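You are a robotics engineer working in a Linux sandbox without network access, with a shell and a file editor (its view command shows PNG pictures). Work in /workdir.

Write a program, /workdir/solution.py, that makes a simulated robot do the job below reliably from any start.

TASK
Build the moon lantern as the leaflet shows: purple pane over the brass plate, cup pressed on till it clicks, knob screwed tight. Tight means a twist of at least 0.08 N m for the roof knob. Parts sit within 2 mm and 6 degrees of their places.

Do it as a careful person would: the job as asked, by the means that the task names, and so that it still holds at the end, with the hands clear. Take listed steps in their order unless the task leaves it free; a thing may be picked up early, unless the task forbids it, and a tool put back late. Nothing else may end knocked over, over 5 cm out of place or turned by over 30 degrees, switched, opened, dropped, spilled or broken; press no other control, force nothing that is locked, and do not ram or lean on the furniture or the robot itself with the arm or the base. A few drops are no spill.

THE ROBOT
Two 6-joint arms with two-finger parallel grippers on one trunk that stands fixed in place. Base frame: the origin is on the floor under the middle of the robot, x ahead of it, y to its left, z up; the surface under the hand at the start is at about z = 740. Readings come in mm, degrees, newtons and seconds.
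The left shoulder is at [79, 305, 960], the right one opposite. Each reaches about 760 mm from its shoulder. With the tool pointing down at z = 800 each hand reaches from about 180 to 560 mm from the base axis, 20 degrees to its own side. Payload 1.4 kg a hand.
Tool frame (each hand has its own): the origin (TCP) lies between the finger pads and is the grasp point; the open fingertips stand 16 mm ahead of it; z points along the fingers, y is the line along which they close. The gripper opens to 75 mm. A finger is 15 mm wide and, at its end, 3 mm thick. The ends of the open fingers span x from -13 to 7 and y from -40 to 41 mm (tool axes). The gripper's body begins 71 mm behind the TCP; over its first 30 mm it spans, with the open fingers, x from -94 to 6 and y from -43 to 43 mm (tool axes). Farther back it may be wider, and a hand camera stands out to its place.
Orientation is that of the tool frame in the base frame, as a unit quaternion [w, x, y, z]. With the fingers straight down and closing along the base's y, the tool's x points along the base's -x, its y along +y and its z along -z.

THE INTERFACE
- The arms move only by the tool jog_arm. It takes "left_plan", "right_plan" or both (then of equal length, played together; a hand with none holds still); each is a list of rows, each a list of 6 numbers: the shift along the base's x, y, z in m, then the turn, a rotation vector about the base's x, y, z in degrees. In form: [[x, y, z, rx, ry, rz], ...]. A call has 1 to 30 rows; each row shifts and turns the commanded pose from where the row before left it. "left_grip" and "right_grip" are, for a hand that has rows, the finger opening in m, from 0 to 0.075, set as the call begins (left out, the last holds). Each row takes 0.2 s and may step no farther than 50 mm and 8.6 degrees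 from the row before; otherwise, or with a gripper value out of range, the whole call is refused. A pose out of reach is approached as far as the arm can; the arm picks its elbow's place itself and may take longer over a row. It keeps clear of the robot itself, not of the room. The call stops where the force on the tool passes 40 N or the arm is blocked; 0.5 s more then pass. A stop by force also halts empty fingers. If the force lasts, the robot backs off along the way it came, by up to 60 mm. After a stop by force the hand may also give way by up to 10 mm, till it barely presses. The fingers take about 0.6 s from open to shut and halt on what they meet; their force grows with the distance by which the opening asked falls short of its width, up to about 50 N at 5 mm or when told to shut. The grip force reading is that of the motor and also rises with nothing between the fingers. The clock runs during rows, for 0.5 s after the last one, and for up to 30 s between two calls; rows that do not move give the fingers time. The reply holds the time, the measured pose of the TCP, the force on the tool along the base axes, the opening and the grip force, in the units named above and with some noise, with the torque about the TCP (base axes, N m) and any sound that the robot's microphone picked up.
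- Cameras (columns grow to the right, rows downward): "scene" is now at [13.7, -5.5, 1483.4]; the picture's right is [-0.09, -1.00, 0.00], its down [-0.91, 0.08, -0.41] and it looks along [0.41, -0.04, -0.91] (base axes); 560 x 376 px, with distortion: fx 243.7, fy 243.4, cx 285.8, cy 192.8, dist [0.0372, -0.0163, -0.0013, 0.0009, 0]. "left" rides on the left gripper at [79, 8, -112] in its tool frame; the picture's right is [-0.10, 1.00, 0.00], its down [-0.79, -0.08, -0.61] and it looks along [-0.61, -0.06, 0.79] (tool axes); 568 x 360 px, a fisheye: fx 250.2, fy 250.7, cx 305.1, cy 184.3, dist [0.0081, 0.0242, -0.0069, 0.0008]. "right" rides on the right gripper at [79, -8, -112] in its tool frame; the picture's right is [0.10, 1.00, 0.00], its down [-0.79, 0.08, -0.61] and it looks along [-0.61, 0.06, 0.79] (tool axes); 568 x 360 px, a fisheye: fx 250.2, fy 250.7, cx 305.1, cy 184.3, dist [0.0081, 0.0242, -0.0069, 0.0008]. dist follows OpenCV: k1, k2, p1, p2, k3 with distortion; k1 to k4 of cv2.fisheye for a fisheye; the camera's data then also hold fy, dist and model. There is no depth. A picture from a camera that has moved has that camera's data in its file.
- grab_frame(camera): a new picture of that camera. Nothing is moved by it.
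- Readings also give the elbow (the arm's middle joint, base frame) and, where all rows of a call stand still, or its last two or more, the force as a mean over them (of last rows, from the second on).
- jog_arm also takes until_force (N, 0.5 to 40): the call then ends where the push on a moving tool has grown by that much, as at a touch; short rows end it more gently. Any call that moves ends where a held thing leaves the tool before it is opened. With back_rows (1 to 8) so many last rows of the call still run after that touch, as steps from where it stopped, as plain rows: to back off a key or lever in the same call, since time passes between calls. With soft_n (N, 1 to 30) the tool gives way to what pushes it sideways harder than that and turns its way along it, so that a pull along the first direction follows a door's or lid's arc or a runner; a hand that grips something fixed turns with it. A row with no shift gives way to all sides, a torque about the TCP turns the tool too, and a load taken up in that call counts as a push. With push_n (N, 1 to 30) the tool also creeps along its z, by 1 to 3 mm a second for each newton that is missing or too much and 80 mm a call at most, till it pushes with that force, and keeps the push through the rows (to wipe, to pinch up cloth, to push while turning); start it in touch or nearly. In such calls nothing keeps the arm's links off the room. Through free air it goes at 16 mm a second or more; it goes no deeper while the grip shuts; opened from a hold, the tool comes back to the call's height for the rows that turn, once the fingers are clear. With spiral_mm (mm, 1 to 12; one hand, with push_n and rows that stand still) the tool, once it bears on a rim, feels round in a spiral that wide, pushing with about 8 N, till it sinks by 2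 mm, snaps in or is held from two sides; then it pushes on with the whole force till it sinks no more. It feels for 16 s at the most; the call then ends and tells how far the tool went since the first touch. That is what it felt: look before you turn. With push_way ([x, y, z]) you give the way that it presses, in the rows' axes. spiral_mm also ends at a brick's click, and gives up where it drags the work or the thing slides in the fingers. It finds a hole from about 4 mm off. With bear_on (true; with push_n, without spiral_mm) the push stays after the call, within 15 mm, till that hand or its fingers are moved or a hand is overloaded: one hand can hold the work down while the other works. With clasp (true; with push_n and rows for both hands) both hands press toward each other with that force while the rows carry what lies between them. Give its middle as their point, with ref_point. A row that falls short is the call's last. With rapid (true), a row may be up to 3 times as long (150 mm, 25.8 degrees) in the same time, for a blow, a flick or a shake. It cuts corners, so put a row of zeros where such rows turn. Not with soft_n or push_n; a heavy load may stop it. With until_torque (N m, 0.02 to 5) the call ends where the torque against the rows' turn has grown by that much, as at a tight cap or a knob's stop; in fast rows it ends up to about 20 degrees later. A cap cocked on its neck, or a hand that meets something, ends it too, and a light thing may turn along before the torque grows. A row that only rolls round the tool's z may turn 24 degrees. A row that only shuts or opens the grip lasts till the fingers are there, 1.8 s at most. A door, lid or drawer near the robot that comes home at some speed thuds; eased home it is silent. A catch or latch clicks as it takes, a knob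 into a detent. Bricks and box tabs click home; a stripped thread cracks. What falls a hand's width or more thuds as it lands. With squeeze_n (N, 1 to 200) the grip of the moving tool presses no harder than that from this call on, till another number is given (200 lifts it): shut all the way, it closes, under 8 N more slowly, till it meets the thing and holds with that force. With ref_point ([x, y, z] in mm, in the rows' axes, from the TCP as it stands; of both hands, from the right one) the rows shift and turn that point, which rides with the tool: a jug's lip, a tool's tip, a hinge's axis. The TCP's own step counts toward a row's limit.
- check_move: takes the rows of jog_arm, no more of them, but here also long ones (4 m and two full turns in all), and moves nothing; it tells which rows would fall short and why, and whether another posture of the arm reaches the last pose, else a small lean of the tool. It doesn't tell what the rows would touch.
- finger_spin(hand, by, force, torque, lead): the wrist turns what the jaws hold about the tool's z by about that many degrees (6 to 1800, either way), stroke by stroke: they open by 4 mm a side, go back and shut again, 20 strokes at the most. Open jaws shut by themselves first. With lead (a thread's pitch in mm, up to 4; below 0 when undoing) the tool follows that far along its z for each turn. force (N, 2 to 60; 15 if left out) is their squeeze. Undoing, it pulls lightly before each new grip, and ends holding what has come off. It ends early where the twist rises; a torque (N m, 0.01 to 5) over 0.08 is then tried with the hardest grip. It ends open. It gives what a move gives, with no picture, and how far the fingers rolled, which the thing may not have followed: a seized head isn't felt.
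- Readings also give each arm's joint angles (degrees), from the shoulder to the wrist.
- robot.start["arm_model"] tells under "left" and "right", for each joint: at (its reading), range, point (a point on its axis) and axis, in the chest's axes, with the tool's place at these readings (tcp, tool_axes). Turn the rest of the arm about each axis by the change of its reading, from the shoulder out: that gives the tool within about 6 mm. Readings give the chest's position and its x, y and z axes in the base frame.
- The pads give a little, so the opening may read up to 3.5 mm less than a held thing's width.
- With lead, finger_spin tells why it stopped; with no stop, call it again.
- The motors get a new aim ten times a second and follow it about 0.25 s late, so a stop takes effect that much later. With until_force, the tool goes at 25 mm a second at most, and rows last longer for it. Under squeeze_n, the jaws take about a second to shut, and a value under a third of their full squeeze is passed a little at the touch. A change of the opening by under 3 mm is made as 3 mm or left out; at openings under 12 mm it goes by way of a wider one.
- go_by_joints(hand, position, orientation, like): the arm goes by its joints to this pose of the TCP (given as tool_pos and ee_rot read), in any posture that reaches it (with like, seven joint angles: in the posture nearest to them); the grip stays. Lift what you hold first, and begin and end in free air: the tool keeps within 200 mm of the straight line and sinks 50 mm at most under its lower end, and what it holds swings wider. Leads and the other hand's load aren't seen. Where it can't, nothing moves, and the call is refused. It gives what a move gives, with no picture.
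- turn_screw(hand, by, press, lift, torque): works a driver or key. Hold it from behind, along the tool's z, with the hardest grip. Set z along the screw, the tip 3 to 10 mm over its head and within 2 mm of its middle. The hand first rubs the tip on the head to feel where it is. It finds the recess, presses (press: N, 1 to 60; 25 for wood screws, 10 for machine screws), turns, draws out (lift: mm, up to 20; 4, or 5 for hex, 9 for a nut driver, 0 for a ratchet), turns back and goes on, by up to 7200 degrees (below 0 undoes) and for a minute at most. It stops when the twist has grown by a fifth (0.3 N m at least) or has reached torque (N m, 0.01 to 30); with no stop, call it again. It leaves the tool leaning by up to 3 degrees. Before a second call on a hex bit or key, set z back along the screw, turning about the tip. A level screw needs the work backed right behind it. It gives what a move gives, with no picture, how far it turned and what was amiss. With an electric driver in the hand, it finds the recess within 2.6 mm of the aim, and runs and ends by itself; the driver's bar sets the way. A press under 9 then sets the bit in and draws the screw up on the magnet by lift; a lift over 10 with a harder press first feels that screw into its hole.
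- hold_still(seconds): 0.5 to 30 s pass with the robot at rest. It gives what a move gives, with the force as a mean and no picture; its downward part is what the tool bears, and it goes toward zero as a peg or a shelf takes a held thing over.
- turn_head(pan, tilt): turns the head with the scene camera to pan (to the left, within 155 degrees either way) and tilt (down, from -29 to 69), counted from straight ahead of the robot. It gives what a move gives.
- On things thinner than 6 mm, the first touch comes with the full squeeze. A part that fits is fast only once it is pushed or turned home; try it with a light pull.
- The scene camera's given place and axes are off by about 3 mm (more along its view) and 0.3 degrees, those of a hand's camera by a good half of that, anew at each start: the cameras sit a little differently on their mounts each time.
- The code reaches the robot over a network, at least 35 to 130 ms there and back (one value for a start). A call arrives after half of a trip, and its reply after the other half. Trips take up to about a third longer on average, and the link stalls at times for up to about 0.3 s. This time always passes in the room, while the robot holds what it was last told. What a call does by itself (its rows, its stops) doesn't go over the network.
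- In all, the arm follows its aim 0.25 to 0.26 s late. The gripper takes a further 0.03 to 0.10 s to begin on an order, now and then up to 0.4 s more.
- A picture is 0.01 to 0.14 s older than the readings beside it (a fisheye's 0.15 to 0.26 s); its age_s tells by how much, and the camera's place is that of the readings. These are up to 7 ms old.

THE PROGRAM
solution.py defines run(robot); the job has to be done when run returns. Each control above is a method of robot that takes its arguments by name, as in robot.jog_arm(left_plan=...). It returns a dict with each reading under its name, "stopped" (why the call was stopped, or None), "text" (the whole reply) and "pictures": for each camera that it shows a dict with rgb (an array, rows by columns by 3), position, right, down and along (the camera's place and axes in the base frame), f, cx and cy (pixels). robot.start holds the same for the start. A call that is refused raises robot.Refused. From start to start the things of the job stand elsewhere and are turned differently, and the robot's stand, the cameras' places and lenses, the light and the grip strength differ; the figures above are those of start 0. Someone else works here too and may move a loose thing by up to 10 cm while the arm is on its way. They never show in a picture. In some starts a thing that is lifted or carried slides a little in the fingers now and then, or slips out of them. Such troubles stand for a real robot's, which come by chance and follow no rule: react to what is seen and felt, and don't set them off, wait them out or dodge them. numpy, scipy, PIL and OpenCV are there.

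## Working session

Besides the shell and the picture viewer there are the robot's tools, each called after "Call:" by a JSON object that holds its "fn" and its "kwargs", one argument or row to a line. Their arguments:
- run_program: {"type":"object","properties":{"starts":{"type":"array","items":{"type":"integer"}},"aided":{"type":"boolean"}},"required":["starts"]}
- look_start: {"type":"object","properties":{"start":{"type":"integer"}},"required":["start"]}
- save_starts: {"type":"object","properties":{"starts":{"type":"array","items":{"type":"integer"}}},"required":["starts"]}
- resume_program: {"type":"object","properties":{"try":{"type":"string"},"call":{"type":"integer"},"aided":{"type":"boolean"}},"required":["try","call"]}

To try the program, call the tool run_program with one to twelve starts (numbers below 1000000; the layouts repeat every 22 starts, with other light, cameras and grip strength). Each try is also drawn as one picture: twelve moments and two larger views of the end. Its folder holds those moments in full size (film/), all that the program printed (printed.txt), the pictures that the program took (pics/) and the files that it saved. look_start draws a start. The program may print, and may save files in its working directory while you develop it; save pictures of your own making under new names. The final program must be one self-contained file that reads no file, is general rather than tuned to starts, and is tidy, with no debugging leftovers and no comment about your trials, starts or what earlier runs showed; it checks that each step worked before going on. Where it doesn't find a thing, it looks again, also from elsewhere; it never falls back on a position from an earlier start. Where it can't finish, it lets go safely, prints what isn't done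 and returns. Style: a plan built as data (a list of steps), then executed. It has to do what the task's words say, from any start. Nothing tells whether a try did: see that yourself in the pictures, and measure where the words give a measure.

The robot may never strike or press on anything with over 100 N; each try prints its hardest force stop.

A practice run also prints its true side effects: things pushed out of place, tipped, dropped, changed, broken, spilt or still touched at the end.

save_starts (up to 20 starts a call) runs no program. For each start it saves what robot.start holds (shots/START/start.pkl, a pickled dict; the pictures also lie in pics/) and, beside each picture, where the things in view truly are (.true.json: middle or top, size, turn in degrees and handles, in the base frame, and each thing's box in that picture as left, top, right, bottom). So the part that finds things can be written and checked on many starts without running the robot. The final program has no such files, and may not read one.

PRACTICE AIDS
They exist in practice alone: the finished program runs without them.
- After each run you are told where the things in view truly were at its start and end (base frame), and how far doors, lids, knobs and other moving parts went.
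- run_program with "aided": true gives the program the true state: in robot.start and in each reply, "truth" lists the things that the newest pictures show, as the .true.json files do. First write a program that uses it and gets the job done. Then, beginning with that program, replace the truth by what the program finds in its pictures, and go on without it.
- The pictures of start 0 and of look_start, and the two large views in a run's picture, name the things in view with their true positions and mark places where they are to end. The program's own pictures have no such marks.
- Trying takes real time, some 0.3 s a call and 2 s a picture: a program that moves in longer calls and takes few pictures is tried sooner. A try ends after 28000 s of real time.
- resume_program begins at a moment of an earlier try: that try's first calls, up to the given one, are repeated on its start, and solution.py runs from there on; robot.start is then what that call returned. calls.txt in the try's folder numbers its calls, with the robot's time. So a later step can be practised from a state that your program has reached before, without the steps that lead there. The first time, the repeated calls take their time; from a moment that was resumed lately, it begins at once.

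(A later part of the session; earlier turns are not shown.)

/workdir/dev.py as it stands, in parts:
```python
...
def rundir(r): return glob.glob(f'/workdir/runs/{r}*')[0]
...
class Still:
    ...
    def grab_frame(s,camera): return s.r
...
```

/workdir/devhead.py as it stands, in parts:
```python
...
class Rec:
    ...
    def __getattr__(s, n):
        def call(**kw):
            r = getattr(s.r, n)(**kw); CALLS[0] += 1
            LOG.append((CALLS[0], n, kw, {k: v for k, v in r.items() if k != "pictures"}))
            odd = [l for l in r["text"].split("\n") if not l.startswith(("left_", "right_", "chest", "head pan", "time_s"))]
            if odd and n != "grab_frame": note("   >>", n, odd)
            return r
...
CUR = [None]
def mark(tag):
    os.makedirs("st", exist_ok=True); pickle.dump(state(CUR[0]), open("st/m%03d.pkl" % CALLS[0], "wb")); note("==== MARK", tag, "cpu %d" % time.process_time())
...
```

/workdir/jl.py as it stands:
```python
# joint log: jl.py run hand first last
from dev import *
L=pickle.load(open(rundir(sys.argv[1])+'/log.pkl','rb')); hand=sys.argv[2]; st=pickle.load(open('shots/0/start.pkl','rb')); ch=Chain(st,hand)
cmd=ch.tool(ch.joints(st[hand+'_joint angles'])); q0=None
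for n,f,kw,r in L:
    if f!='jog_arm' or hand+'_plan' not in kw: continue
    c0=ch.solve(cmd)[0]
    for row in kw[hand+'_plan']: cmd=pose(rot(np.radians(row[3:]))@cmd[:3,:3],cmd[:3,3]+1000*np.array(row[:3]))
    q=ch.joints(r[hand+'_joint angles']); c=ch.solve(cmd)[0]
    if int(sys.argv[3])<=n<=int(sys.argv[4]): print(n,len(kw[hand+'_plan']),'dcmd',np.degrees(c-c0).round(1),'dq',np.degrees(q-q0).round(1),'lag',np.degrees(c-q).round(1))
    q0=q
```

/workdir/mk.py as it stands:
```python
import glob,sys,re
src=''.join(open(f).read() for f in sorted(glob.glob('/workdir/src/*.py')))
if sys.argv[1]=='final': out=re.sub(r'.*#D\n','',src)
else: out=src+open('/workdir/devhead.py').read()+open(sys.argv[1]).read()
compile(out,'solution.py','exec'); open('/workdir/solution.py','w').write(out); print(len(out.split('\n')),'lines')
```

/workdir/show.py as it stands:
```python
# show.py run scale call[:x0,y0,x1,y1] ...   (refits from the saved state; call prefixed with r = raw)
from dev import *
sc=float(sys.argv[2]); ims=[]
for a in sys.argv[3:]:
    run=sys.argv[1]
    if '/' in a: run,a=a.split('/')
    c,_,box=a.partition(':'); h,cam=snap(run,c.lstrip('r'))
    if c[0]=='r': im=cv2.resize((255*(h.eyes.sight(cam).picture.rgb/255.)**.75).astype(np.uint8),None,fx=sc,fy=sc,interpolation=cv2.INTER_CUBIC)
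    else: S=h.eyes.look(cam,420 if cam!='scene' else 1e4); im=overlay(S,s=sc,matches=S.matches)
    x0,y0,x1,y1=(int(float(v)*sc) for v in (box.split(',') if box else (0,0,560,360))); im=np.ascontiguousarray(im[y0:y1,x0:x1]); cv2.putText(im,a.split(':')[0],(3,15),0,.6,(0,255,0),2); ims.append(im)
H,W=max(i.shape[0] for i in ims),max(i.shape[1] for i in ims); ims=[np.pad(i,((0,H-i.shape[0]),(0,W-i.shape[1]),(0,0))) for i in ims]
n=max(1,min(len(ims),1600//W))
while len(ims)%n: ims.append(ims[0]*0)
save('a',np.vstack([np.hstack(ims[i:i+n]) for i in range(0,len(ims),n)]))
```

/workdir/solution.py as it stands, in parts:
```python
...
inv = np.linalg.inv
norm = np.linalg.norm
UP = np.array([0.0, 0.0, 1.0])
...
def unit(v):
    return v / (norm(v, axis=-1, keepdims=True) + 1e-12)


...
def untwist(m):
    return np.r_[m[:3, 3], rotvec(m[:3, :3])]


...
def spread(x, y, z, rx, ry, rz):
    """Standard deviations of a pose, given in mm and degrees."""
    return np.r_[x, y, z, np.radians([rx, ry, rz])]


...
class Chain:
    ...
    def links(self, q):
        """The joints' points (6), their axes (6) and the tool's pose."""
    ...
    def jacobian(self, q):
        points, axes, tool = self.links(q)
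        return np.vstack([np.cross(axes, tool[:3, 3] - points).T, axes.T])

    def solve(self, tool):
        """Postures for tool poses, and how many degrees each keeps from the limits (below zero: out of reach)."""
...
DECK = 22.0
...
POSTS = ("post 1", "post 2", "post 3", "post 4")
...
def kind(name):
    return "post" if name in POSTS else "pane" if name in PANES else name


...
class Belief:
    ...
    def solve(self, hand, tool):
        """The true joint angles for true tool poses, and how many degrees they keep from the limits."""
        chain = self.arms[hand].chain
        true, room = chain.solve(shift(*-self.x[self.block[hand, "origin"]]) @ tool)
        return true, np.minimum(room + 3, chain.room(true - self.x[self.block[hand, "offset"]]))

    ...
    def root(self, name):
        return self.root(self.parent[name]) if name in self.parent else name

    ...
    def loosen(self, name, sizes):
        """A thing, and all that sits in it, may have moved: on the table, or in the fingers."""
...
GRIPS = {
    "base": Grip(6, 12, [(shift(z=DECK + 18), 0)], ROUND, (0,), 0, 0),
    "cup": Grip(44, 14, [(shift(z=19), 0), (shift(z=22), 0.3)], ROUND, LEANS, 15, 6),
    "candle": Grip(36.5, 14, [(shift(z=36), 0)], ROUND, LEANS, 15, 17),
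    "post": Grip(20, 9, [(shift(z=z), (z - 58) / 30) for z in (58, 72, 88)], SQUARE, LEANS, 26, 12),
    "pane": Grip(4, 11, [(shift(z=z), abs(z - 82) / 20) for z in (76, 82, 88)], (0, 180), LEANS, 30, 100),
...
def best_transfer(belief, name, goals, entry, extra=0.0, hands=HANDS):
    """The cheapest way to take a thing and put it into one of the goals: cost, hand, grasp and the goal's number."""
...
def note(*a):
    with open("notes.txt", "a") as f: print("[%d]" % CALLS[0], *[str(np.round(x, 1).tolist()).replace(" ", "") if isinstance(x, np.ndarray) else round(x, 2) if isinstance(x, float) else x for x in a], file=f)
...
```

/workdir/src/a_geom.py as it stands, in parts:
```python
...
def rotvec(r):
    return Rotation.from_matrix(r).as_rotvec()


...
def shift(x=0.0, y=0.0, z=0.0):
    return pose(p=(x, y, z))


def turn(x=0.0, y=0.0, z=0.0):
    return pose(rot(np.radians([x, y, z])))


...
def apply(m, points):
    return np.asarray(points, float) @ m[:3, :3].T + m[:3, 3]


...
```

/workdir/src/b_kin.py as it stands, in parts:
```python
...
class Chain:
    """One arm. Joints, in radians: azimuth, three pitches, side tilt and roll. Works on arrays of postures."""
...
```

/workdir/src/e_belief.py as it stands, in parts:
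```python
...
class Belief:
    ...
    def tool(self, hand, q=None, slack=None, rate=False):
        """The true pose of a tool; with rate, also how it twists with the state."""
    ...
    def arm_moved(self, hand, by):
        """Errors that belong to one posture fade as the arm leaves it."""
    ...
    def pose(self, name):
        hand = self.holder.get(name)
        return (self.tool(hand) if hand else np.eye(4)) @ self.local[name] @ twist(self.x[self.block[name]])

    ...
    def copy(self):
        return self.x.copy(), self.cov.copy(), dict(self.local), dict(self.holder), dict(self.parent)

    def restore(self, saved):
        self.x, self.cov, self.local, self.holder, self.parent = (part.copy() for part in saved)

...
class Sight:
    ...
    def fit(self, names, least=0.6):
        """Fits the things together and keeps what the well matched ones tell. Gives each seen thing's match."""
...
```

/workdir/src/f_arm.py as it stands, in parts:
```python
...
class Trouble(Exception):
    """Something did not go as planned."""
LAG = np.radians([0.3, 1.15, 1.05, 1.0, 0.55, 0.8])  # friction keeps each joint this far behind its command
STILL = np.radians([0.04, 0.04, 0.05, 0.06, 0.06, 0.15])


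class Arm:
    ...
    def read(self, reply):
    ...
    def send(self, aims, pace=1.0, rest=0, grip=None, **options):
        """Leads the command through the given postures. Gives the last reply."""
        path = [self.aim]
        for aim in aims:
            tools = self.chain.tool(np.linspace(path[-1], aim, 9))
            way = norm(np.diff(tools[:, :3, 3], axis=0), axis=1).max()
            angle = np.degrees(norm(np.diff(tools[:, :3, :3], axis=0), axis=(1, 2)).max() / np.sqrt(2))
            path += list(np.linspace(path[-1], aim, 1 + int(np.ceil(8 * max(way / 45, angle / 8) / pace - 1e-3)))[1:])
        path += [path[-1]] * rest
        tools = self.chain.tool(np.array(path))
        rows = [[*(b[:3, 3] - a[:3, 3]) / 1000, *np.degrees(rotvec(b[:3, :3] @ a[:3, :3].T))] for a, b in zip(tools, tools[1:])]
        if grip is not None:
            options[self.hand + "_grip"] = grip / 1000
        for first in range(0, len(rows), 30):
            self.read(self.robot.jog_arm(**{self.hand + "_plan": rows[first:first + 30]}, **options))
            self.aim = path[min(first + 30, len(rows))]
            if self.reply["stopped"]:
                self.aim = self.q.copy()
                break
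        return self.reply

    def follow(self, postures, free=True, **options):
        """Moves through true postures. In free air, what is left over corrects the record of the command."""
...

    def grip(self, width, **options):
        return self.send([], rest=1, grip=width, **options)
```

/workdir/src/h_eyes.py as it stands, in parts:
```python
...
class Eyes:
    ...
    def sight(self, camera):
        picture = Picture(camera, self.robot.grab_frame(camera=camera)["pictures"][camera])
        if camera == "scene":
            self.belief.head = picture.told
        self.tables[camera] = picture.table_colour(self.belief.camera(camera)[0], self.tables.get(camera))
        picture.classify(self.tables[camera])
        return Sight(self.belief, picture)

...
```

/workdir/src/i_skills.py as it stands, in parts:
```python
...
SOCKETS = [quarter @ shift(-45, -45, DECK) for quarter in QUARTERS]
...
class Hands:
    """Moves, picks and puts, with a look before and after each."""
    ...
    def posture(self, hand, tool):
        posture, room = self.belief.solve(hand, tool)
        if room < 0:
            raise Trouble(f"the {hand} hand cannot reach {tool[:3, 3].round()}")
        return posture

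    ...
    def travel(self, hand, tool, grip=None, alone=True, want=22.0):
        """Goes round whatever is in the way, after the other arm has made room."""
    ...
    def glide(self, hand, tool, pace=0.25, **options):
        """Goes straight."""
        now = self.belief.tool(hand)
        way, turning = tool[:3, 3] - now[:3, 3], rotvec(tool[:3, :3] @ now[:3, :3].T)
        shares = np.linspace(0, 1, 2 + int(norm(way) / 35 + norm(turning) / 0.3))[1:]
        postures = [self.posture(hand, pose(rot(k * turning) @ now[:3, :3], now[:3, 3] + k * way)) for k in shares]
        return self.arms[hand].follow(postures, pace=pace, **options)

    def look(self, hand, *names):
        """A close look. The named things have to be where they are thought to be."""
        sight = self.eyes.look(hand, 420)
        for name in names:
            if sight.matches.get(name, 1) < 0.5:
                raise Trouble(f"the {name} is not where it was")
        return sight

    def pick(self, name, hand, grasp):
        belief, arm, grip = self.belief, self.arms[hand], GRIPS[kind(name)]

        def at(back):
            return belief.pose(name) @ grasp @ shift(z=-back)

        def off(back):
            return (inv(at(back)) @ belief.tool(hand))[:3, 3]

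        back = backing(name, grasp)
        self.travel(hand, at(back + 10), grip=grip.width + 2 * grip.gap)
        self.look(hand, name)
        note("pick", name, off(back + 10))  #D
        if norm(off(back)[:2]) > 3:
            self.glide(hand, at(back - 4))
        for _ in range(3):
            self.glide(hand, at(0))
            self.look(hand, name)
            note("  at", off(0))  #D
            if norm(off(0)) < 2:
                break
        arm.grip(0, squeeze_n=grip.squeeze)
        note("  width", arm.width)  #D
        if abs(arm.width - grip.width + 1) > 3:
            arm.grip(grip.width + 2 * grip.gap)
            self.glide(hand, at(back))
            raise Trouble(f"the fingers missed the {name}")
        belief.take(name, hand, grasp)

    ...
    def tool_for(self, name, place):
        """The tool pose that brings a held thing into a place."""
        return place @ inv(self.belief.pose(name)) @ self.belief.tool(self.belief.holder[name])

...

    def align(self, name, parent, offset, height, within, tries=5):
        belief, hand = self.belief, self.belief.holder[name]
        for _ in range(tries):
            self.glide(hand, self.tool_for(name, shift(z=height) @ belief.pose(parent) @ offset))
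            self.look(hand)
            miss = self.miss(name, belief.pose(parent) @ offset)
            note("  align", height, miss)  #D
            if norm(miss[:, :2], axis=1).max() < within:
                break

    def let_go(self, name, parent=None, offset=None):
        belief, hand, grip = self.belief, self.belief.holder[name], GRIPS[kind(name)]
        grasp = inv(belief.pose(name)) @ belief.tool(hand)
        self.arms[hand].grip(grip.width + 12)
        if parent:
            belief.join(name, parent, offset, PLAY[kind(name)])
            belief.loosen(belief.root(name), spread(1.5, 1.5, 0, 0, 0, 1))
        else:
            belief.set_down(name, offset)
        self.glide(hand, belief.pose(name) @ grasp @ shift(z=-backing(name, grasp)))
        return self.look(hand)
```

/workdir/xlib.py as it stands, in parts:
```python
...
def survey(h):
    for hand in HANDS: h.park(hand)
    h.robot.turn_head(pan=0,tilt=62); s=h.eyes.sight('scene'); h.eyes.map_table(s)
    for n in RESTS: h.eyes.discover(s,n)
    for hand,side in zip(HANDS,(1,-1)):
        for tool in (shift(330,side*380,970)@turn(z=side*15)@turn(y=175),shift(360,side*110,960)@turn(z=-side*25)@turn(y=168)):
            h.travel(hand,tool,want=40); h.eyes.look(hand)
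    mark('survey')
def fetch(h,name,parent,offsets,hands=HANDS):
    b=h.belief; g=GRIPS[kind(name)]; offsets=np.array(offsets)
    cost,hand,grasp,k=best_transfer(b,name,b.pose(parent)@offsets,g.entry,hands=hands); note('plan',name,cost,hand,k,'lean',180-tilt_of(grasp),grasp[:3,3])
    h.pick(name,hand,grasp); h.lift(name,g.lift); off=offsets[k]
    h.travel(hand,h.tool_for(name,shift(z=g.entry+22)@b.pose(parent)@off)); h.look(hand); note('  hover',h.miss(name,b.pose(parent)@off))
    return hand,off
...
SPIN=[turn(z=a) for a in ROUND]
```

View /workdir/v/a.png

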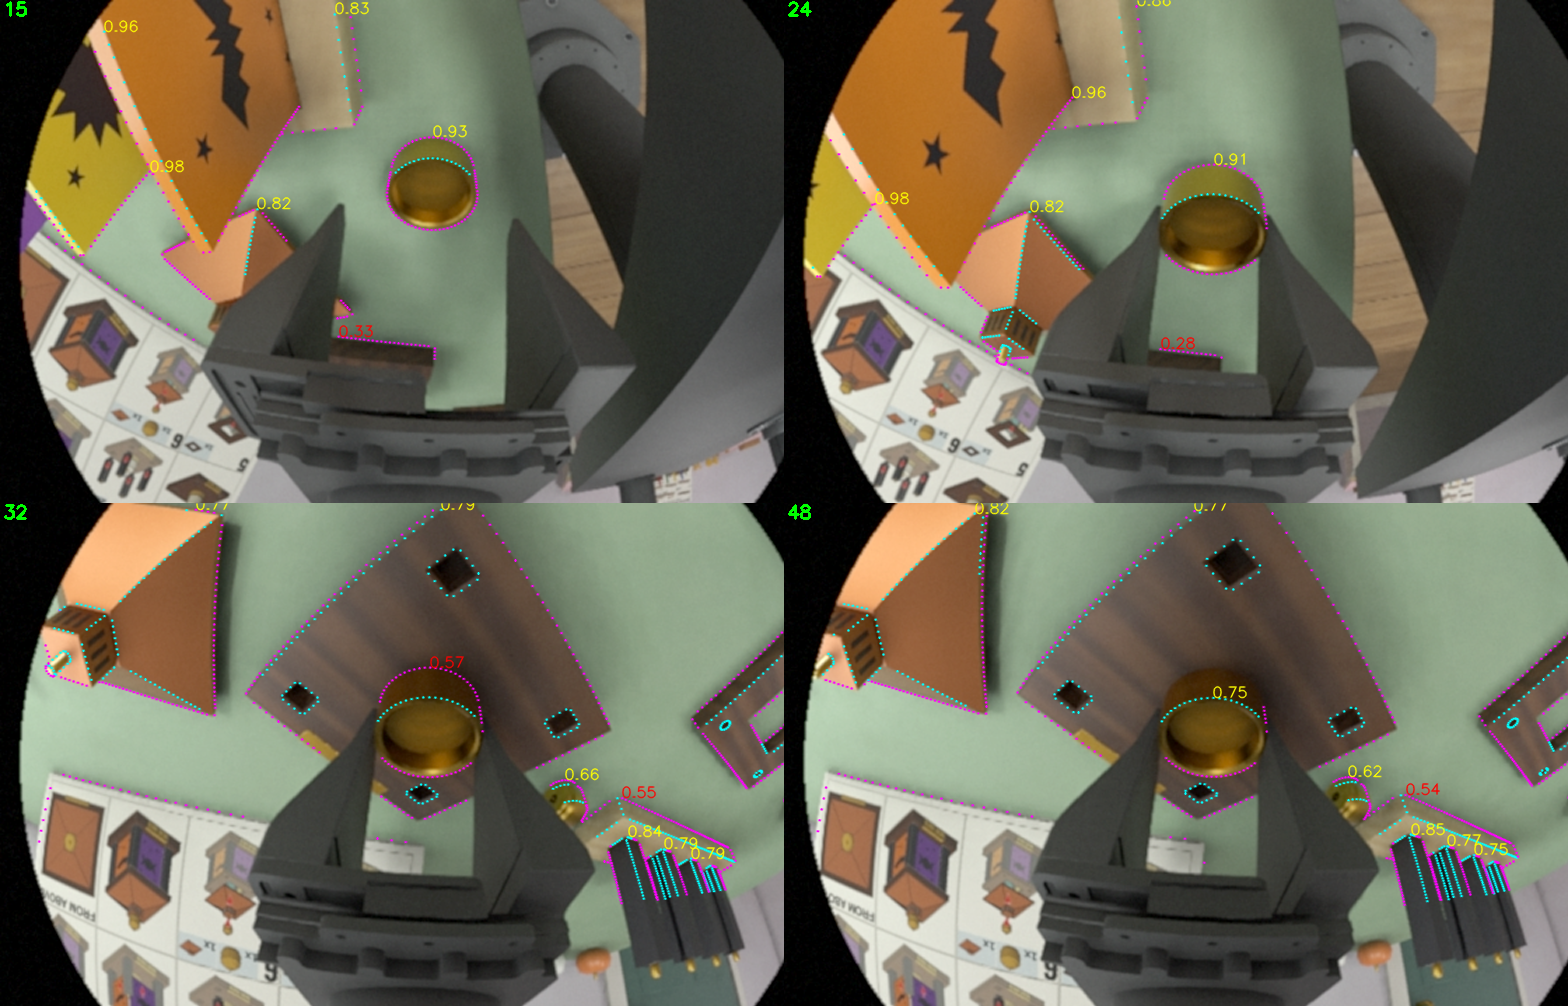

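```bash
cd /workdir; sed -i 's/"head pan", "time_s"))/"head pan", "time_s", "left joints", "right joints", "stops so far"))/' devhead.py
cat > x2.py <<'E'
exec(open('/workdir/xlib.py').read())
def main(robot):
    h=CUR[0]=Hands(robot); b=h.belief; survey(h); rng=np.random.default_rng(0); D=[]
    hand='right' if os.getcwd().endswith('t0') else 'left'; a=h.arms[hand]; P=b.pose('base')[:3,3]; az=np.degrees(np.arctan2(P[1]-a.chain.origin[1],P[0]-60))
    h.travel(hand,shift(P[0],P[1],900)@turn(z=az+10)@turn(y=165)); h.look(hand); c0=a.aim.copy(); mark('x')
    def rows(aims,rest):
        path=[a.aim]+list(aims); path+=[path[-1]]*rest; T=a.chain.tool(np.array(path))
        a.read(robot.jog_arm(**{hand+'_plan':[[*(y[:3,3]-x[:3,3])/1000,*np.degrees(rotvec(y[:3,:3]@x[:3,:3].T))] for x,y in zip(T,T[1:])]})); a.aim=path[-1]
    S=np.array([1,1,1,-1,1,1]); 
    for name in ('b1','b2','b2slow','dith','dith2'):
        for i in range(9):
            c=c0+np.radians(rng.uniform(-.25,.25,6))
            if name=='b1': k=S*(2*LAG+np.radians(.7)); rows([c-k,c-k,c],2)
            if name=='b2': k=S*(2*LAG+np.radians(1.5)); rows([c-k/2,c-k,c-k,c-k/3,c],2)
            if name=='b2slow': k=S*(2*LAG+np.radians(1.5)); rows([c-k/2,c-k,c-k,c-k*.4,c-k*.3,c-k*.2,c-k*.1,c],2)
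            if name=='dith': rows([c+S*LAG*f*(-1)**n for n,f in enumerate(np.linspace(2.2,.4,16))]+[c],1)
            if name=='dith2': rows([c+S*LAG*f*(-1)**n for n,f in enumerate(np.linspace(1.7,.4,12)) for _ in (0,1)]+[c],1)
            q1=a.q.copy(); t=None
            if i>2:
                s=h.eyes.sight(hand); sv=b.copy(); b.arm_moved(hand,np.ones(6)); s.fit(['base','roof','crown','cup']); t=b.tool(hand); b.restore(sv)
            else: rows([],4)
            D.append((name,c,q1,a.q.copy(),t))
    pickle.dump((D,a.chain.__dict__),open('D.pkl','wb'))
E
python mk.py x2.py
```

```text
1454 lines
```

Call:
{"fn": "run_program", "kwargs": {
  "starts": [0,23],
  "aided": true
}}

```text
start 0: the program ran to its end; ended at 108 s after 70 calls; force stops 0; side effects: none; picture: runs/009_start0/film.png
truly, at the start (base frame, mm): lantern base middle [391.0, -50.0, 754.0], turned 65.0 degrees; battery candle middle [309.0, 343.0, 771.0], turned -12.0 degrees; grooved post middle [444.0, 329.0, 809.0], turned -91.0 degrees; grooved post middle [444.0, 269.0, 809.0], turned -1.0 degrees; grooved post middle [443.0, 209.0, 809.0], turned -91.0 degrees; grooved post middle [442.0, 149.0, 809.0], turned -1.0 degrees; lantern pane middle [384.0, -394.0, 797.0], turned -105.0 degrees; lantern pane middle [276.0, -365.0, 797.0], turned -105.0 degrees; lantern pane middle [438.0, -409.0, 797.0], turned -105.0 degrees; lantern pane middle [330.0, -380.0, 797.0], turned -105.0 degrees; lantern crown middle [277.0, 168.0, 746.0], turned -95.0 degrees; lantern roof middle [402.0, -220.0, 773.0], turned -86.0 degrees; candle cup middle [250.0, -261.0, 750.0], turned 2.0 degrees; roof knob middle [428.0, 72.0, 754.0], turned 83.0 degrees; pane holder middle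 [359.0, -388.0, 752.0], turned -105.0 degrees; post holder middle [443.0, 239.0, 750.0], turned -91.0 degrees
truly, at the end (base frame, mm): lantern base middle [391.0, -50.0, 754.0], turned 65.0 degrees; battery candle middle [309.0, 343.0, 771.0], turned -12.0 degrees; grooved post middle [444.0, 329.0, 809.0], turned -91.0 degrees; grooved post middle [444.0, 269.0, 809.0], turned -1.0 degrees; grooved post middle [443.0, 209.0, 809.0], turned -91.0 degrees; grooved post middle [442.0, 149.0, 809.0], turned -1.0 degrees; lantern pane middle [384.0, -394.0, 797.0], turned -105.0 degrees; lantern pane middle [276.0, -365.0, 797.0], turned -105.0 degrees; lantern pane middle [438.0, -409.0, 797.0], turned -105.0 degrees; lantern pane middle [330.0, -380.0, 797.0], turned -105.0 degrees; lantern crown middle [277.0, 168.0, 746.0], turned -95.0 degrees; lantern roof middle [402.0, -220.0, 773.0], turned -86.0 degrees; candle cup middle [250.0, -261.0, 750.0], turned 2.0 degrees; roof knob middle [428.0, 72.0, 754.0], turned 83.0 degrees; leaflet middle [683.0, -166.0, 873.0], turned -75.0 degrees; post holder middle [443.0, 239.0, 750.0], turned -91.0 degrees
{hand+'_plan':[[*(y[:3,3]-x[:3,3])/1000,*np.degrees(rotvec(y[:3,:3]@x[:3,:3].T))] for x,y in zip(T,T[1:])]})); a.aim=path[-1]
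           ~~~~~~~~~~~~~^^^^^^^^^^^^^^^^^^^^^^^^^^^^^^^^^^^^^^^^^^^^^^^^^^^^^^^^^^^^^^^^^^^^^^^^^^^^^^^^^^^^^^^^^^^^^^^^^^^^^^^^^^^^^^^
  File "solution.py", line 1394, in call
    r = getattr(s.r, n)(**kw); CALLS[0] += 1
    return self._answer()
           ~~~~~~~~~~~~^^
Refused: row 2 steps farther than a row can; nothing moved

start 23: the program ran to its end; ended at 37 s after 14 calls; force stops 0; side effects: none; picture: runs/009_start23/film.png
truly, at the start (base frame, mm): lantern base middle [458.0, -39.0, 754.0], turned -173.0 degrees; battery candle middle [303.0, 327.0, 771.0], turned 126.0 degrees; grooved post middle [459.0, 320.0, 809.0], turned -67.0 degrees; grooved post middle [482.0, 264.0, 809.0], turned 23.0 degrees; grooved post middle [506.0, 209.0, 809.0], turned -67.0 degrees; grooved post middle [529.0, 154.0, 809.0], turned 23.0 degrees; lantern pane middle [407.0, -357.0, 797.0], turned -100.0 degrees; lantern pane middle [296.0, -337.0, 797.0], turned -100.0 degrees; lantern pane middle [462.0, -367.0, 797.0], turned -100.0 degrees; lantern pane middle [352.0, -347.0, 797.0], turned -100.0 degrees; lantern crown middle [332.0, 173.0, 746.0], turned -97.0 degrees; lantern roof middle [395.0, -195.0, 773.0], turned 83.0 degrees; candle cup middle [318.0, -54.0, 750.0], turned 15.0 degrees; roof knob middle [400.0, 403.0, 754.0], turned -4.0 degrees; pane holder middle [381.0, -353.0, 752.0], turned -100.0 degrees; post holder middle [494.0, 237.0, 750.0], turned -67.0 degrees
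truly, at the end (base frame, mm): lantern base middle [458.0, -39.0, 754.0], turned -173.0 degrees; battery candle middle [303.0, 327.0, 771.0], turned 126.0 degrees; grooved post middle [459.0, 320.0, 809.0], turned -67.0 degrees; grooved post middle [482.0, 264.0, 809.0], turned 23.0 degrees; grooved post middle [506.0, 209.0, 809.0], turned -67.0 degrees; grooved post middle [529.0, 154.0, 809.0], turned 23.0 degrees; lantern pane middle [407.0, -357.0, 797.0], turned -100.0 degrees; lantern pane middle [296.0, -337.0, 797.0], turned -100.0 degrees; lantern pane middle [462.0, -367.0, 797.0], turned -100.0 degrees; lantern pane middle [352.0, -347.0, 797.0], turned -100.0 degrees; lantern crown middle [332.0, 173.0, 746.0], turned -97.0 degrees; lantern roof middle [395.0, -195.0, 773.0], turned 83.0 degrees; candle cup middle [318.0, -54.0, 750.0], turned 15.0 degrees; roof knob middle [400.0, 403.0, 754.0], turned -4.0 degrees; pane holder middle [381.0, -353.0, 752.0], turned -100.0 degrees
 in run
  File "solution.py", line 1435, in main
    h.travel(hand,shift(P[0],P[1],900)@turn(z=az+10)@turn(y=165)); h.look(hand); c0=a.aim.copy(); mark('x')
    ~~~~~~~~^^^^^^^^^^^^^^^^^^^^^^^^^^^^^^^^^^^^^^^^^^^^^^^^^^^^^
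  File "solution.py", line 1295, in travel
    way, miss = room.path(belief.posture(hand), self.posture(hand, tool), want)
                                                ~~~~~~~~~~~~^^^^^^^^^^^^
  File "solution.py", line 1281, in posture
    raise Trouble(f"the {hand} hand cannot reach {tool[:3, 3].round()}")
<run_path>.Trouble: the left hand cannot reach [457. -29. 900.]
```

```bash
cd /workdir; sed -i 's/shift(P\[0\],P\[1\],900)@turn(z=az+10)@turn(y=165)/shift(P[0],P[1],880)@turn(z=az+10)@turn(y=157)/; s/c+S\*LAG/c+S2*LAG/g; s/S=np.array(\[1,1,1,-1,1,1\]); /S=np.array([1,1,1,-1,1,1]); S2=np.array([1,1,-1,1,-1,1])/; s/^    pickle.dump((D/        pickle.dump((D/' x2.py; python mk.py x2.py; cat > t12.py <<'E'
from dev import *
for r in sys.argv[1:]:
    D,cd=pickle.load(open(rundir(r)+'/D.pkl','rb')); ch=Chain.__new__(Chain); ch.__dict__.update(cd); tip=[0,0,85]
    for name in dict.fromkeys(d[0] for d in D):
        d=[x for x in D if x[0]==name]; e=np.degrees([x[2]-x[1] for x in d]); cr=np.degrees([x[3]-x[2] for x in d[:3]])
        T0=ch.tool(d[0][1]); az=turn(z=np.degrees(d[0][1][0]))[:3,:3]
        pr=np.array([apply(ch.tool(x[2]),tip)-apply(ch.tool(x[1]),tip) for x in d])@az
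        pt=np.array([apply(x[4],tip)-apply(ch.tool(x[1]),tip) for x in d[3:]])@az; pq=np.array([apply(x[4],tip)-apply(ch.tool(x[2]),tip) for x in d[3:]])@az
        print('%-7s'%name,'mean',e.mean(0),'sd',e.std(0),'creep',cr.mean(0),'\n        tip sd read',pr.std(0),'true',pt.std(0),'true-read',pq.std(0),pq.mean(0))
E
```

```text
1454 lines
```

Call:
{"fn": "run_program", "kwargs": {
  "starts": [0,23]
}}

```text
start 0: the program ran to its end; ended at 208 s after 105 calls; force stops 0; side effects: none; picture: runs/010_start0/film.png
truly, at the start (base frame, mm): lantern base middle [391.0, -50.0, 754.0], turned 65.0 degrees; battery candle middle [309.0, 343.0, 771.0], turned -12.0 degrees; grooved post middle [444.0, 329.0, 809.0], turned -91.0 degrees; grooved post middle [444.0, 269.0, 809.0], turned -1.0 degrees; grooved post middle [443.0, 209.0, 809.0], turned -91.0 degrees; grooved post middle [442.0, 149.0, 809.0], turned -1.0 degrees; lantern pane middle [384.0, -394.0, 797.0], turned -105.0 degrees; lantern pane middle [276.0, -365.0, 797.0], turned -105.0 degrees; lantern pane middle [438.0, -409.0, 797.0], turned -105.0 degrees; lantern pane middle [330.0, -380.0, 797.0], turned -105.0 degrees; lantern crown middle [277.0, 168.0, 746.0], turned -95.0 degrees; lantern roof middle [402.0, -220.0, 773.0], turned -86.0 degrees; candle cup middle [250.0, -261.0, 750.0], turned 2.0 degrees; roof knob middle [428.0, 72.0, 754.0], turned 83.0 degrees; pane holder middle [359.0, -388.0, 752.0], turned -105.0 degrees; post holder middle [443.0, 239.0, 750.0], turned -91.0 degrees
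truly, at the end (base frame, mm): lantern base middle [391.0, -50.0, 754.0], turned 65.0 degrees; battery candle middle [309.0, 343.0, 771.0], turned -12.0 degrees; grooved post middle [444.0, 329.0, 809.0], turned -91.0 degrees; grooved post middle [444.0, 269.0, 809.0], turned -1.0 degrees; grooved post middle [443.0, 209.0, 809.0], turned -91.0 degrees; grooved post middle [442.0, 149.0, 809.0], turned -1.0 degrees; lantern pane middle [384.0, -394.0, 797.0], turned -105.0 degrees; lantern pane middle [276.0, -365.0, 797.0], turned -105.0 degrees; lantern pane middle [438.0, -409.0, 797.0], turned -105.0 degrees; lantern pane middle [330.0, -380.0, 797.0], turned -105.0 degrees; lantern crown middle [277.0, 168.0, 746.0], turned -95.0 degrees; lantern roof middle [402.0, -220.0, 773.0], turned -86.0 degrees; candle cup middle [250.0, -261.0, 750.0], turned 2.0 degrees; roof knob middle [428.0, 72.0, 754.0], turned 83.0 degrees; leaflet middle [683.0, -166.0, 873.0], turned -75.0 degrees; post holder middle [443.0, 239.0, 750.0], turned -91.0 degrees

start 23: the program ran to its end; ended at 218 s after 107 calls; force stops 0; side effects: none; picture: runs/010_start23/film.png
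truly, at the start (base frame, mm): lantern base middle [458.0, -39.0, 754.0], turned -173.0 degrees; battery candle middle [303.0, 327.0, 771.0], turned 126.0 degrees; grooved post middle [459.0, 320.0, 809.0], turned -67.0 degrees; grooved post middle [482.0, 264.0, 809.0], turned 23.0 degrees; grooved post middle [506.0, 209.0, 809.0], turned -67.0 degrees; grooved post middle [529.0, 154.0, 809.0], turned 23.0 degrees; lantern pane middle [407.0, -357.0, 797.0], turned -100.0 degrees; lantern pane middle [296.0, -337.0, 797.0], turned -100.0 degrees; lantern pane middle [462.0, -367.0, 797.0], turned -100.0 degrees; lantern pane middle [352.0, -347.0, 797.0], turned -100.0 degrees; lantern crown middle [332.0, 173.0, 746.0], turned -97.0 degrees; lantern roof middle [395.0, -195.0, 773.0], turned 83.0 degrees; candle cup middle [318.0, -54.0, 750.0], turned 15.0 degrees; roof knob middle [400.0, 403.0, 754.0], turned -4.0 degrees; pane holder middle [381.0, -353.0, 752.0], turned -100.0 degrees; post holder middle [494.0, 237.0, 750.0], turned -67.0 degrees
truly, at the end (base frame, mm): lantern base middle [458.0, -39.0, 754.0], turned -173.0 degrees; grooved post middle [506.0, 209.0, 809.0], turned -67.0 degrees; grooved post middle [529.0, 154.0, 809.0], turned 23.0 degrees; lantern pane middle [407.0, -357.0, 797.0], turned -100.0 degrees; lantern pane middle [296.0, -337.0, 797.0], turned -100.0 degrees; lantern pane middle [462.0, -367.0, 797.0], turned -100.0 degrees; lantern pane middle [352.0, -347.0, 797.0], turned -100.0 degrees; lantern crown middle [332.0, 173.0, 746.0], turned -97.0 degrees; lantern roof middle [395.0, -195.0, 773.0], turned 83.0 degrees; candle cup middle [318.0, -54.0, 750.0], turned 15.0 degrees; leaflet middle [720.0, 13.0,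 873.0], turned -88.0 degrees; post holder middle [494.0, 237.0, 750.0], turned -67.0 degrees; pane holder middle [381.0, -353.0, 752.0], turned -100.0 degrees
```

```bash
cd /workdir; python t12.py 010_start0 010_start23
```

```text
b1      mean [-0.45 -1.26 -0.47  0.38 -1.08 -0.93] sd [0.09 0.11 0.38 0.35 0.13 0.14] creep [ 0.01 -0.    0.06 -0.1  -0.02 -0.  ] 
        tip sd read [0.96 0.68 1.83] true [1.27 0.98 2.03] true-read [0.22 0.22 0.19] [-8.62 -6.97 -5.68]
b2      mean [-0.49 -1.54 -0.32  0.23 -1.3  -0.81] sd [0.1  0.15 0.28 0.28 0.14 0.09] creep [-0.    0.06  0.02 -0.03  0.    0.07] 
        tip sd read [0.67 1.   0.54] true [0.47 0.67 0.32] true-read [0.27 0.27 0.36] [-8.54 -6.87 -5.74]
b2slow  mean [-0.47 -1.64 -0.22  0.21 -1.3  -0.79] sd [0.11 0.16 0.25 0.18 0.15 0.21] creep [ 0.01  0.02  0.01  0.   -0.    0.  ] 
        tip sd read [1.04 0.52 0.91] true [1.08 0.44 1.06] true-read [0.17 0.26 0.1 ] [-8.41 -7.03 -5.81]
dith    mean [-0.03  0.01  0.53 -0.56 -0.69  0.04] sd [0.1  0.13 0.15 0.14 0.23 0.1 ] creep [ 0. -0. -0. -0. -0.  0.] 
        tip sd read [0.9  0.4  1.31] true [0.86 0.64 1.32] true-read [0.06 0.57 0.06] [-8.81 -6.48 -5.97]
dith2   mean [ 0.05 -0.12  0.76 -0.68 -0.39  0.02] sd [0.08 0.11 0.21 0.15 0.12 0.07] creep [-0. -0. -0.  0. -0.  0.] 
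        tip sd read [1.08 0.62 1.52] true [0.77 1.28 1.39] true-read [0.11 0.68 0.1 ] [-8.75 -6.53 -5.96]
b1      mean [-0.03 -0.91 -1.06  0.67 -0.78 -0.77] sd [0.14 0.24 0.89 0.38 0.1  0.13] creep [ 0.02  0.01  0.04 -0.06 -0.01  0.  ] 
        tip sd read [3.24 1.45 5.33] true [2.87 1.88 3.72] true-read [0.15 0.21 0.21] [-9.54 10.75 -1.76]
b2      mean [ 0.19 -1.49 -0.5   0.33 -0.96 -0.66] sd [0.08 0.25 0.58 0.35 0.05 0.09] creep [ 0.    0.03  0.06 -0.03  0.03  0.  ] 
        tip sd read [1.58 0.97 2.18] true [1.7  1.13 2.85] true-read [0.29 0.26 0.48] [-9.49 11.36 -1.44]
b2slow  mean [ 0.02 -1.52 -0.74  0.55 -0.96 -0.7 ] sd [0.07 0.12 0.36 0.24 0.13 0.09] creep [ 0.01  0.02  0.01  0.    0.01 -0.  ] 
        tip sd read [0.99 0.27 1.3 ] true [0.67 0.27 1.15] true-read [0.22 0.17 0.33] [-9.49 10.87 -1.49]
dith    mean [ 0.33  0.18 -0.1  -0.07 -0.28  0.33] sd [0.06 0.13 0.16 0.13 0.16 0.13] creep [ 0.01  0.01 -0.02  0.01  0.01 -0.  ] 
        tip sd read [0.64 0.52 1.54] true [0.49 0.88 1.47] true-read [0.14 0.74 0.15] [-9.92 11.79 -2.32]
dith2   mean [ 0.35  0.38 -0.09 -0.3  -0.03  0.21] sd [0.03 0.13 0.33 0.19 0.11 0.07] creep [ 0.01 -0.02 -0.   -0.01 -0.    0.  ] 
        tip sd read [1.45 0.65 2.1 ] true [1.14 1.08 2.07] true-read [0.15 0.85 0.22] [-9.56 11.93 -2.46]
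```

```bash
cd /workdir
python - <<'E'
s=open('src/f_arm.py').read()
s=s.replace('''STILL = np.radians([0.04, 0.04, 0.05, 0.06, 0.06, 0.15])
''','''STILL = np.radians([0.06, 0.1, 0.2, 0.2, 0.2, 0.3])  # smaller moves are left out, as a joint would jump past them
STIFFNESS = np.array([150, 150, 150, 40, 10, 10]) * 1e3  # N mm per radian
SHOULDER = np.eye(6)[1]
''')
s=s.replace('''    def grip(self''','''    def press(self, force, point, rows=4):
        """Bears down on a point with about this force; with none, takes the load off."""
        wrench = np.r_[-force * UP, np.cross(point - self.chain.tool(self.q)[:3, 3], -force * UP)]
        lead = self.chain.jacobian(self.q).T @ wrench / STIFFNESS
        aim = self.q + lead + np.clip(2 * lead, -self.lag, self.lag)
        return self.send(np.linspace(self.aim, aim, rows + 1)[1:], rest=1)

    def grip(self''')
s=s.replace("int(np.ceil(8 * max(way / 45, angle / 8) / pace - 1e-3)))[1:])","max(1, int(np.ceil(8 * max(way / 45, angle / 8) / pace))))[1:])")
open('src/f_arm.py','w').write(s)
s=open('src/i_skills.py').read()
s=s.replace('''    def look(self, hand, *names):''','''    def come_in(self, hand, goal, point, way, run=14.0):
        """Comes to a posture along a way, after a run-up that lets each joint arrive from a known side."""
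        chain = self.arms[hand].chain
        tool, rate = chain.tool(goal), chain.jacobian(goal)
        outward = unit((point - chain.origin) * [1, 1, 0]) * 0.028
        tilt = np.linalg.solve(rate, np.r_[np.cross(outward, tool[:3, 3] - point), outward])
        straight = np.linalg.solve(rate, np.r_[run * way, 0, 0, 0])
        step = max(straight + tilt, straight - tilt, key=lambda step: np.abs(step).clip(0, 0.02).sum())
        if np.abs(step).max() > 0.12:
            step *= 0.12 / np.abs(step).max()
        self.arms[hand].follow([goal - step, goal], pace=0.12, rest=2)

    def look(self, hand, *names):''')
a=s.index("        if norm(off(back)[:2]) > 3:"); b=s.index("        arm.grip(0, squeeze_n")
s=s[:a]+'''        if norm(off(back)[:2]) > 4:
            self.glide(hand, at(back - 4))
        self.glide(hand, at(12))
        self.look(hand, name)
        for _ in range(4):
            self.come_in(hand, self.posture(hand, at(0)), at(0)[:3, 3], at(0)[:3, 2], 12)
            note("  at", off(0))  #D
            if norm(off(0)) < 2.2:
                break
        self.look(hand, name)
'''+s[b:]
a=s.index("    def align(self"); b=s.index("    def let_go(")
s=s[:a]+'''    def crossing(self, name, place):
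        """Where the tips of a held thing would meet their place's level if only the shoulder moved, and their height."""
        arm = self.arms[self.belief.holder[name]]
        points, axes, _ = arm.chain.links(self.belief.posture(arm.hand))
        way = np.cross(axes[1], place[:3, 3] - points[1]) @ place[:3, :3]
        miss = self.miss(name, place)
        return (miss - miss[:, 2:] * way / way[2])[:, :2], miss[:, 2].min()

    def line_up(self, name, mouth, within, tries=8):
        """Brings a held thing just over the mouth of its place, again and again until it is true to it."""
        hand = self.belief.holder[name]
        reach = norm((mouth()[:3, 3] - self.arms[hand].chain.origin)[:2])
        for attempt in range(tries):
            goal = self.posture(hand, self.tool_for(name, mouth())) - SHOULDER * 3.5 / reach
            self.come_in(hand, goal, mouth()[:3, 3], -UP)
            note("  line", *self.crossing(name, mouth()))  #D
            if attempt == 0 or norm(self.crossing(name, mouth())[0], axis=1).max() < within:
                self.look(hand)
                note("   seen", *self.crossing(name, mouth()))  #D
                if norm(self.crossing(name, mouth())[0], axis=1).max() < within:
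                    break

    def dip(self, name, mouth, depth):
        """Lowers a held thing by the shoulder alone, so that no other joint jumps. Gives how deep it went in."""
        hand = self.belief.holder[name]
        arm = self.arms[hand]
        reach = norm((mouth[:3, 3] - arm.chain.origin)[:2])
        aim = arm.aim + SHOULDER * (self.crossing(name, mouth)[1] + depth) / reach
        arm.send(np.linspace(arm.aim, aim, 6)[1:], rest=1)
        return -self.miss(name, mouth)[:, 2].mean()

'''+s[b:]
s=s.replace('''        self.arms[hand].grip(grip.width + 12)
''','''        self.arms[hand].press(0, self.belief.tool(hand)[:3, 3], 2)
        self.arms[hand].grip(grip.width + 12)
''')
open('src/i_skills.py','w').write(s)
E
cat >> xlib.py <<'E'
def stat(h,name,P,tag):
    b=h.belief; hand=b.holder[name]; a=h.arms[hand]; note('  '+tag,h.miss(name,P),'lag',np.degrees(a.aim-a.q),'F',np.array(a.reply[hand+'_contact_force']))
def relook(h,name,parent):
    b=h.belief; b.loosen(name,spread(.5,0,.5,.3,.7,.3)); b.loosen(b.root(parent),spread(1,1,0,0,0,.5)); h.look(b.holder[name])
def put_in(h,name,parent,off,within,forces,tries=4,bias=np.eye(4)):
    b=h.belief; hand=b.holder[name]; a=h.arms[hand]; g=GRIPS[kind(name)]; P=lambda:b.pose(parent)@off; M=lambda:shift(z=g.entry)@P()
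    for t in range(tries):
        h.line_up(name,lambda:M()@bias,within); c=h.crossing(name,M())[0]; d=h.dip(name,M(),7); stat(h,name,M(),'DIP %s -> %.1f'%(c.round(1).tolist(),d))
        if d>3: break
        relook(h,name,parent); stat(h,name,M(),'seen')
    else: raise Trouble('no entry')
    z=g.entry-7
    while z>4:
        z=max(z-25,0); h.glide(hand,h.tool_for(name,shift(z=z)@P()),free=False,pace=.12); stat(h,name,P(),'down %d'%z)
    for f in forces:
        r=a.press(f,P()[:3,3]); stat(h,name,P(),'press %d'%f)
        if 'click' in r['text']: break
    relook(h,name,parent); stat(h,name,P(),'seen')
    h.let_go(name,parent,off); note('  after',untwist(inv(P())@b.pose(name))*[1,1,1,57,57,57]); mark(name+' done')
def truth(h,*words):
    t=h.robot.grab_frame(camera='scene').get('truth',[]); note('TRUTH',[(x['name'],x['centre'],x['yaw'],x['tilt']) for x in t if any(w in x['name'] for w in words)])
E
cat > x3.py <<'E'
exec(open('/workdir/xlib.py').read())
def main(robot):
    h=CUR[0]=Hands(robot); b=h.belief; survey(h)
    hand,off=fetch(h,'cup','base',[shift(z=DECK)@s for s in SPIN]); put_in(h,'cup','base',off,1.5,[6,12,18,24,30])
    hand,off=fetch(h,'candle','cup',[shift(z=3)@s for s in SPIN]); put_in(h,'candle','cup',off,1.2,[4]); truth(h,'candle','base')
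    free=[0,1,2,3]
    for n,k in zip(POSTS,(3,2,1,0)):
        c=[best_transfer(b,n,(b.pose('base')@SOCKETS[k])[None],12)[0] for k in range(4)]; note(n,np.array(c))
    for n in POSTS[::-1]:
        hand,off=fetch(h,n,'base',[SOCKETS[k] for k in free]); free=[k for k in free if not np.allclose(SOCKETS[k],off)]; put_in(h,n,'base',off,1.5,[5,10])
    truth(h,'grooved','base')
E
python mk.py x3.py
```

```text
1487 lines
```

Call:
{"fn": "run_program", "kwargs": {
  "starts": [0],
  "aided": true
}}

```text
start 0: the program ran to its end; ended at 247 s after 100 calls; force stops 0; side effects: ml candle is still touched; picture: runs/011_start0/film.png
truly, at the start (base frame, mm): lantern base middle [391.0, -50.0, 754.0], turned 65.0 degrees; battery candle middle [309.0, 343.0, 771.0], turned -12.0 degrees; grooved post middle [444.0, 329.0, 809.0], turned -91.0 degrees; grooved post middle [444.0, 269.0, 809.0], turned -1.0 degrees; grooved post middle [443.0, 209.0, 809.0], turned -91.0 degrees; grooved post middle [442.0, 149.0, 809.0], turned -1.0 degrees; lantern pane middle [384.0, -394.0, 797.0], turned -105.0 degrees; lantern pane middle [276.0, -365.0, 797.0], turned -105.0 degrees; lantern pane middle [438.0, -409.0, 797.0], turned -105.0 degrees; lantern pane middle [330.0, -380.0, 797.0], turned -105.0 degrees; lantern crown middle [277.0, 168.0, 746.0], turned -95.0 degrees; lantern roof middle [402.0, -220.0, 773.0], turned -86.0 degrees; candle cup middle [250.0, -261.0, 750.0], turned 2.0 degrees; roof knob middle [428.0, 72.0, 754.0], turned 83.0 degrees; pane holder middle [359.0, -388.0, 752.0], turned -105.0 degrees; post holder middle [443.0, 239.0, 750.0], turned -91.0 degrees
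truly, at the end (base frame, mm): lantern base middle [390.0, -50.0, 754.0], turned 65.0 degrees; battery candle middle [391.0, -49.0, 812.0], turned 33.0 degrees; grooved post middle [444.0, 329.0, 809.0], turned -91.0 degrees; grooved post middle [444.0, 269.0, 809.0], turned -1.0 degrees; grooved post middle [443.0, 209.0, 809.0], turned -91.0 degrees; grooved post middle [442.0, 149.0, 809.0], turned -1.0 degrees; lantern pane middle [384.0, -394.0, 797.0], turned -105.0 degrees; lantern pane middle [276.0, -365.0, 797.0], turned -105.0 degrees; lantern pane middle [438.0, -409.0, 797.0], turned -105.0 degrees; lantern pane middle [330.0, -380.0, 797.0], turned -105.0 degrees; lantern crown middle [277.0, 168.0, 746.0], turned -95.0 degrees; lantern roof middle [402.0, -220.0, 773.0], turned -86.0 degrees; candle cup middle [390.0, -50.0, 772.0], turned -38.0 degrees; roof knob middle [428.0, 72.0, 754.0], turned 83.0 degrees; post holder middle [443.0, 239.0, 750.0], turned -91.0 degrees; leaflet middle [683.0, -166.0, 873.0], turned -75.0 degrees
Traceback (most recent call last):
  File "<string>", line 3, in run
  File "solution.py", line 1480, in main
    hand,off=fetch(h,'candle','cup',[shift(z=3)@s for s in SPIN]); put_in(h,'candle','cup',off,1.2,[4]); truth(h,'candle','base')
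                                                                   ~~~~~~^^^^^^^^^^^^^^^^^^^^^^^^^^^^^^
  File "<string>", line 37, in put_in
<run_path>.Trouble: no entry
```

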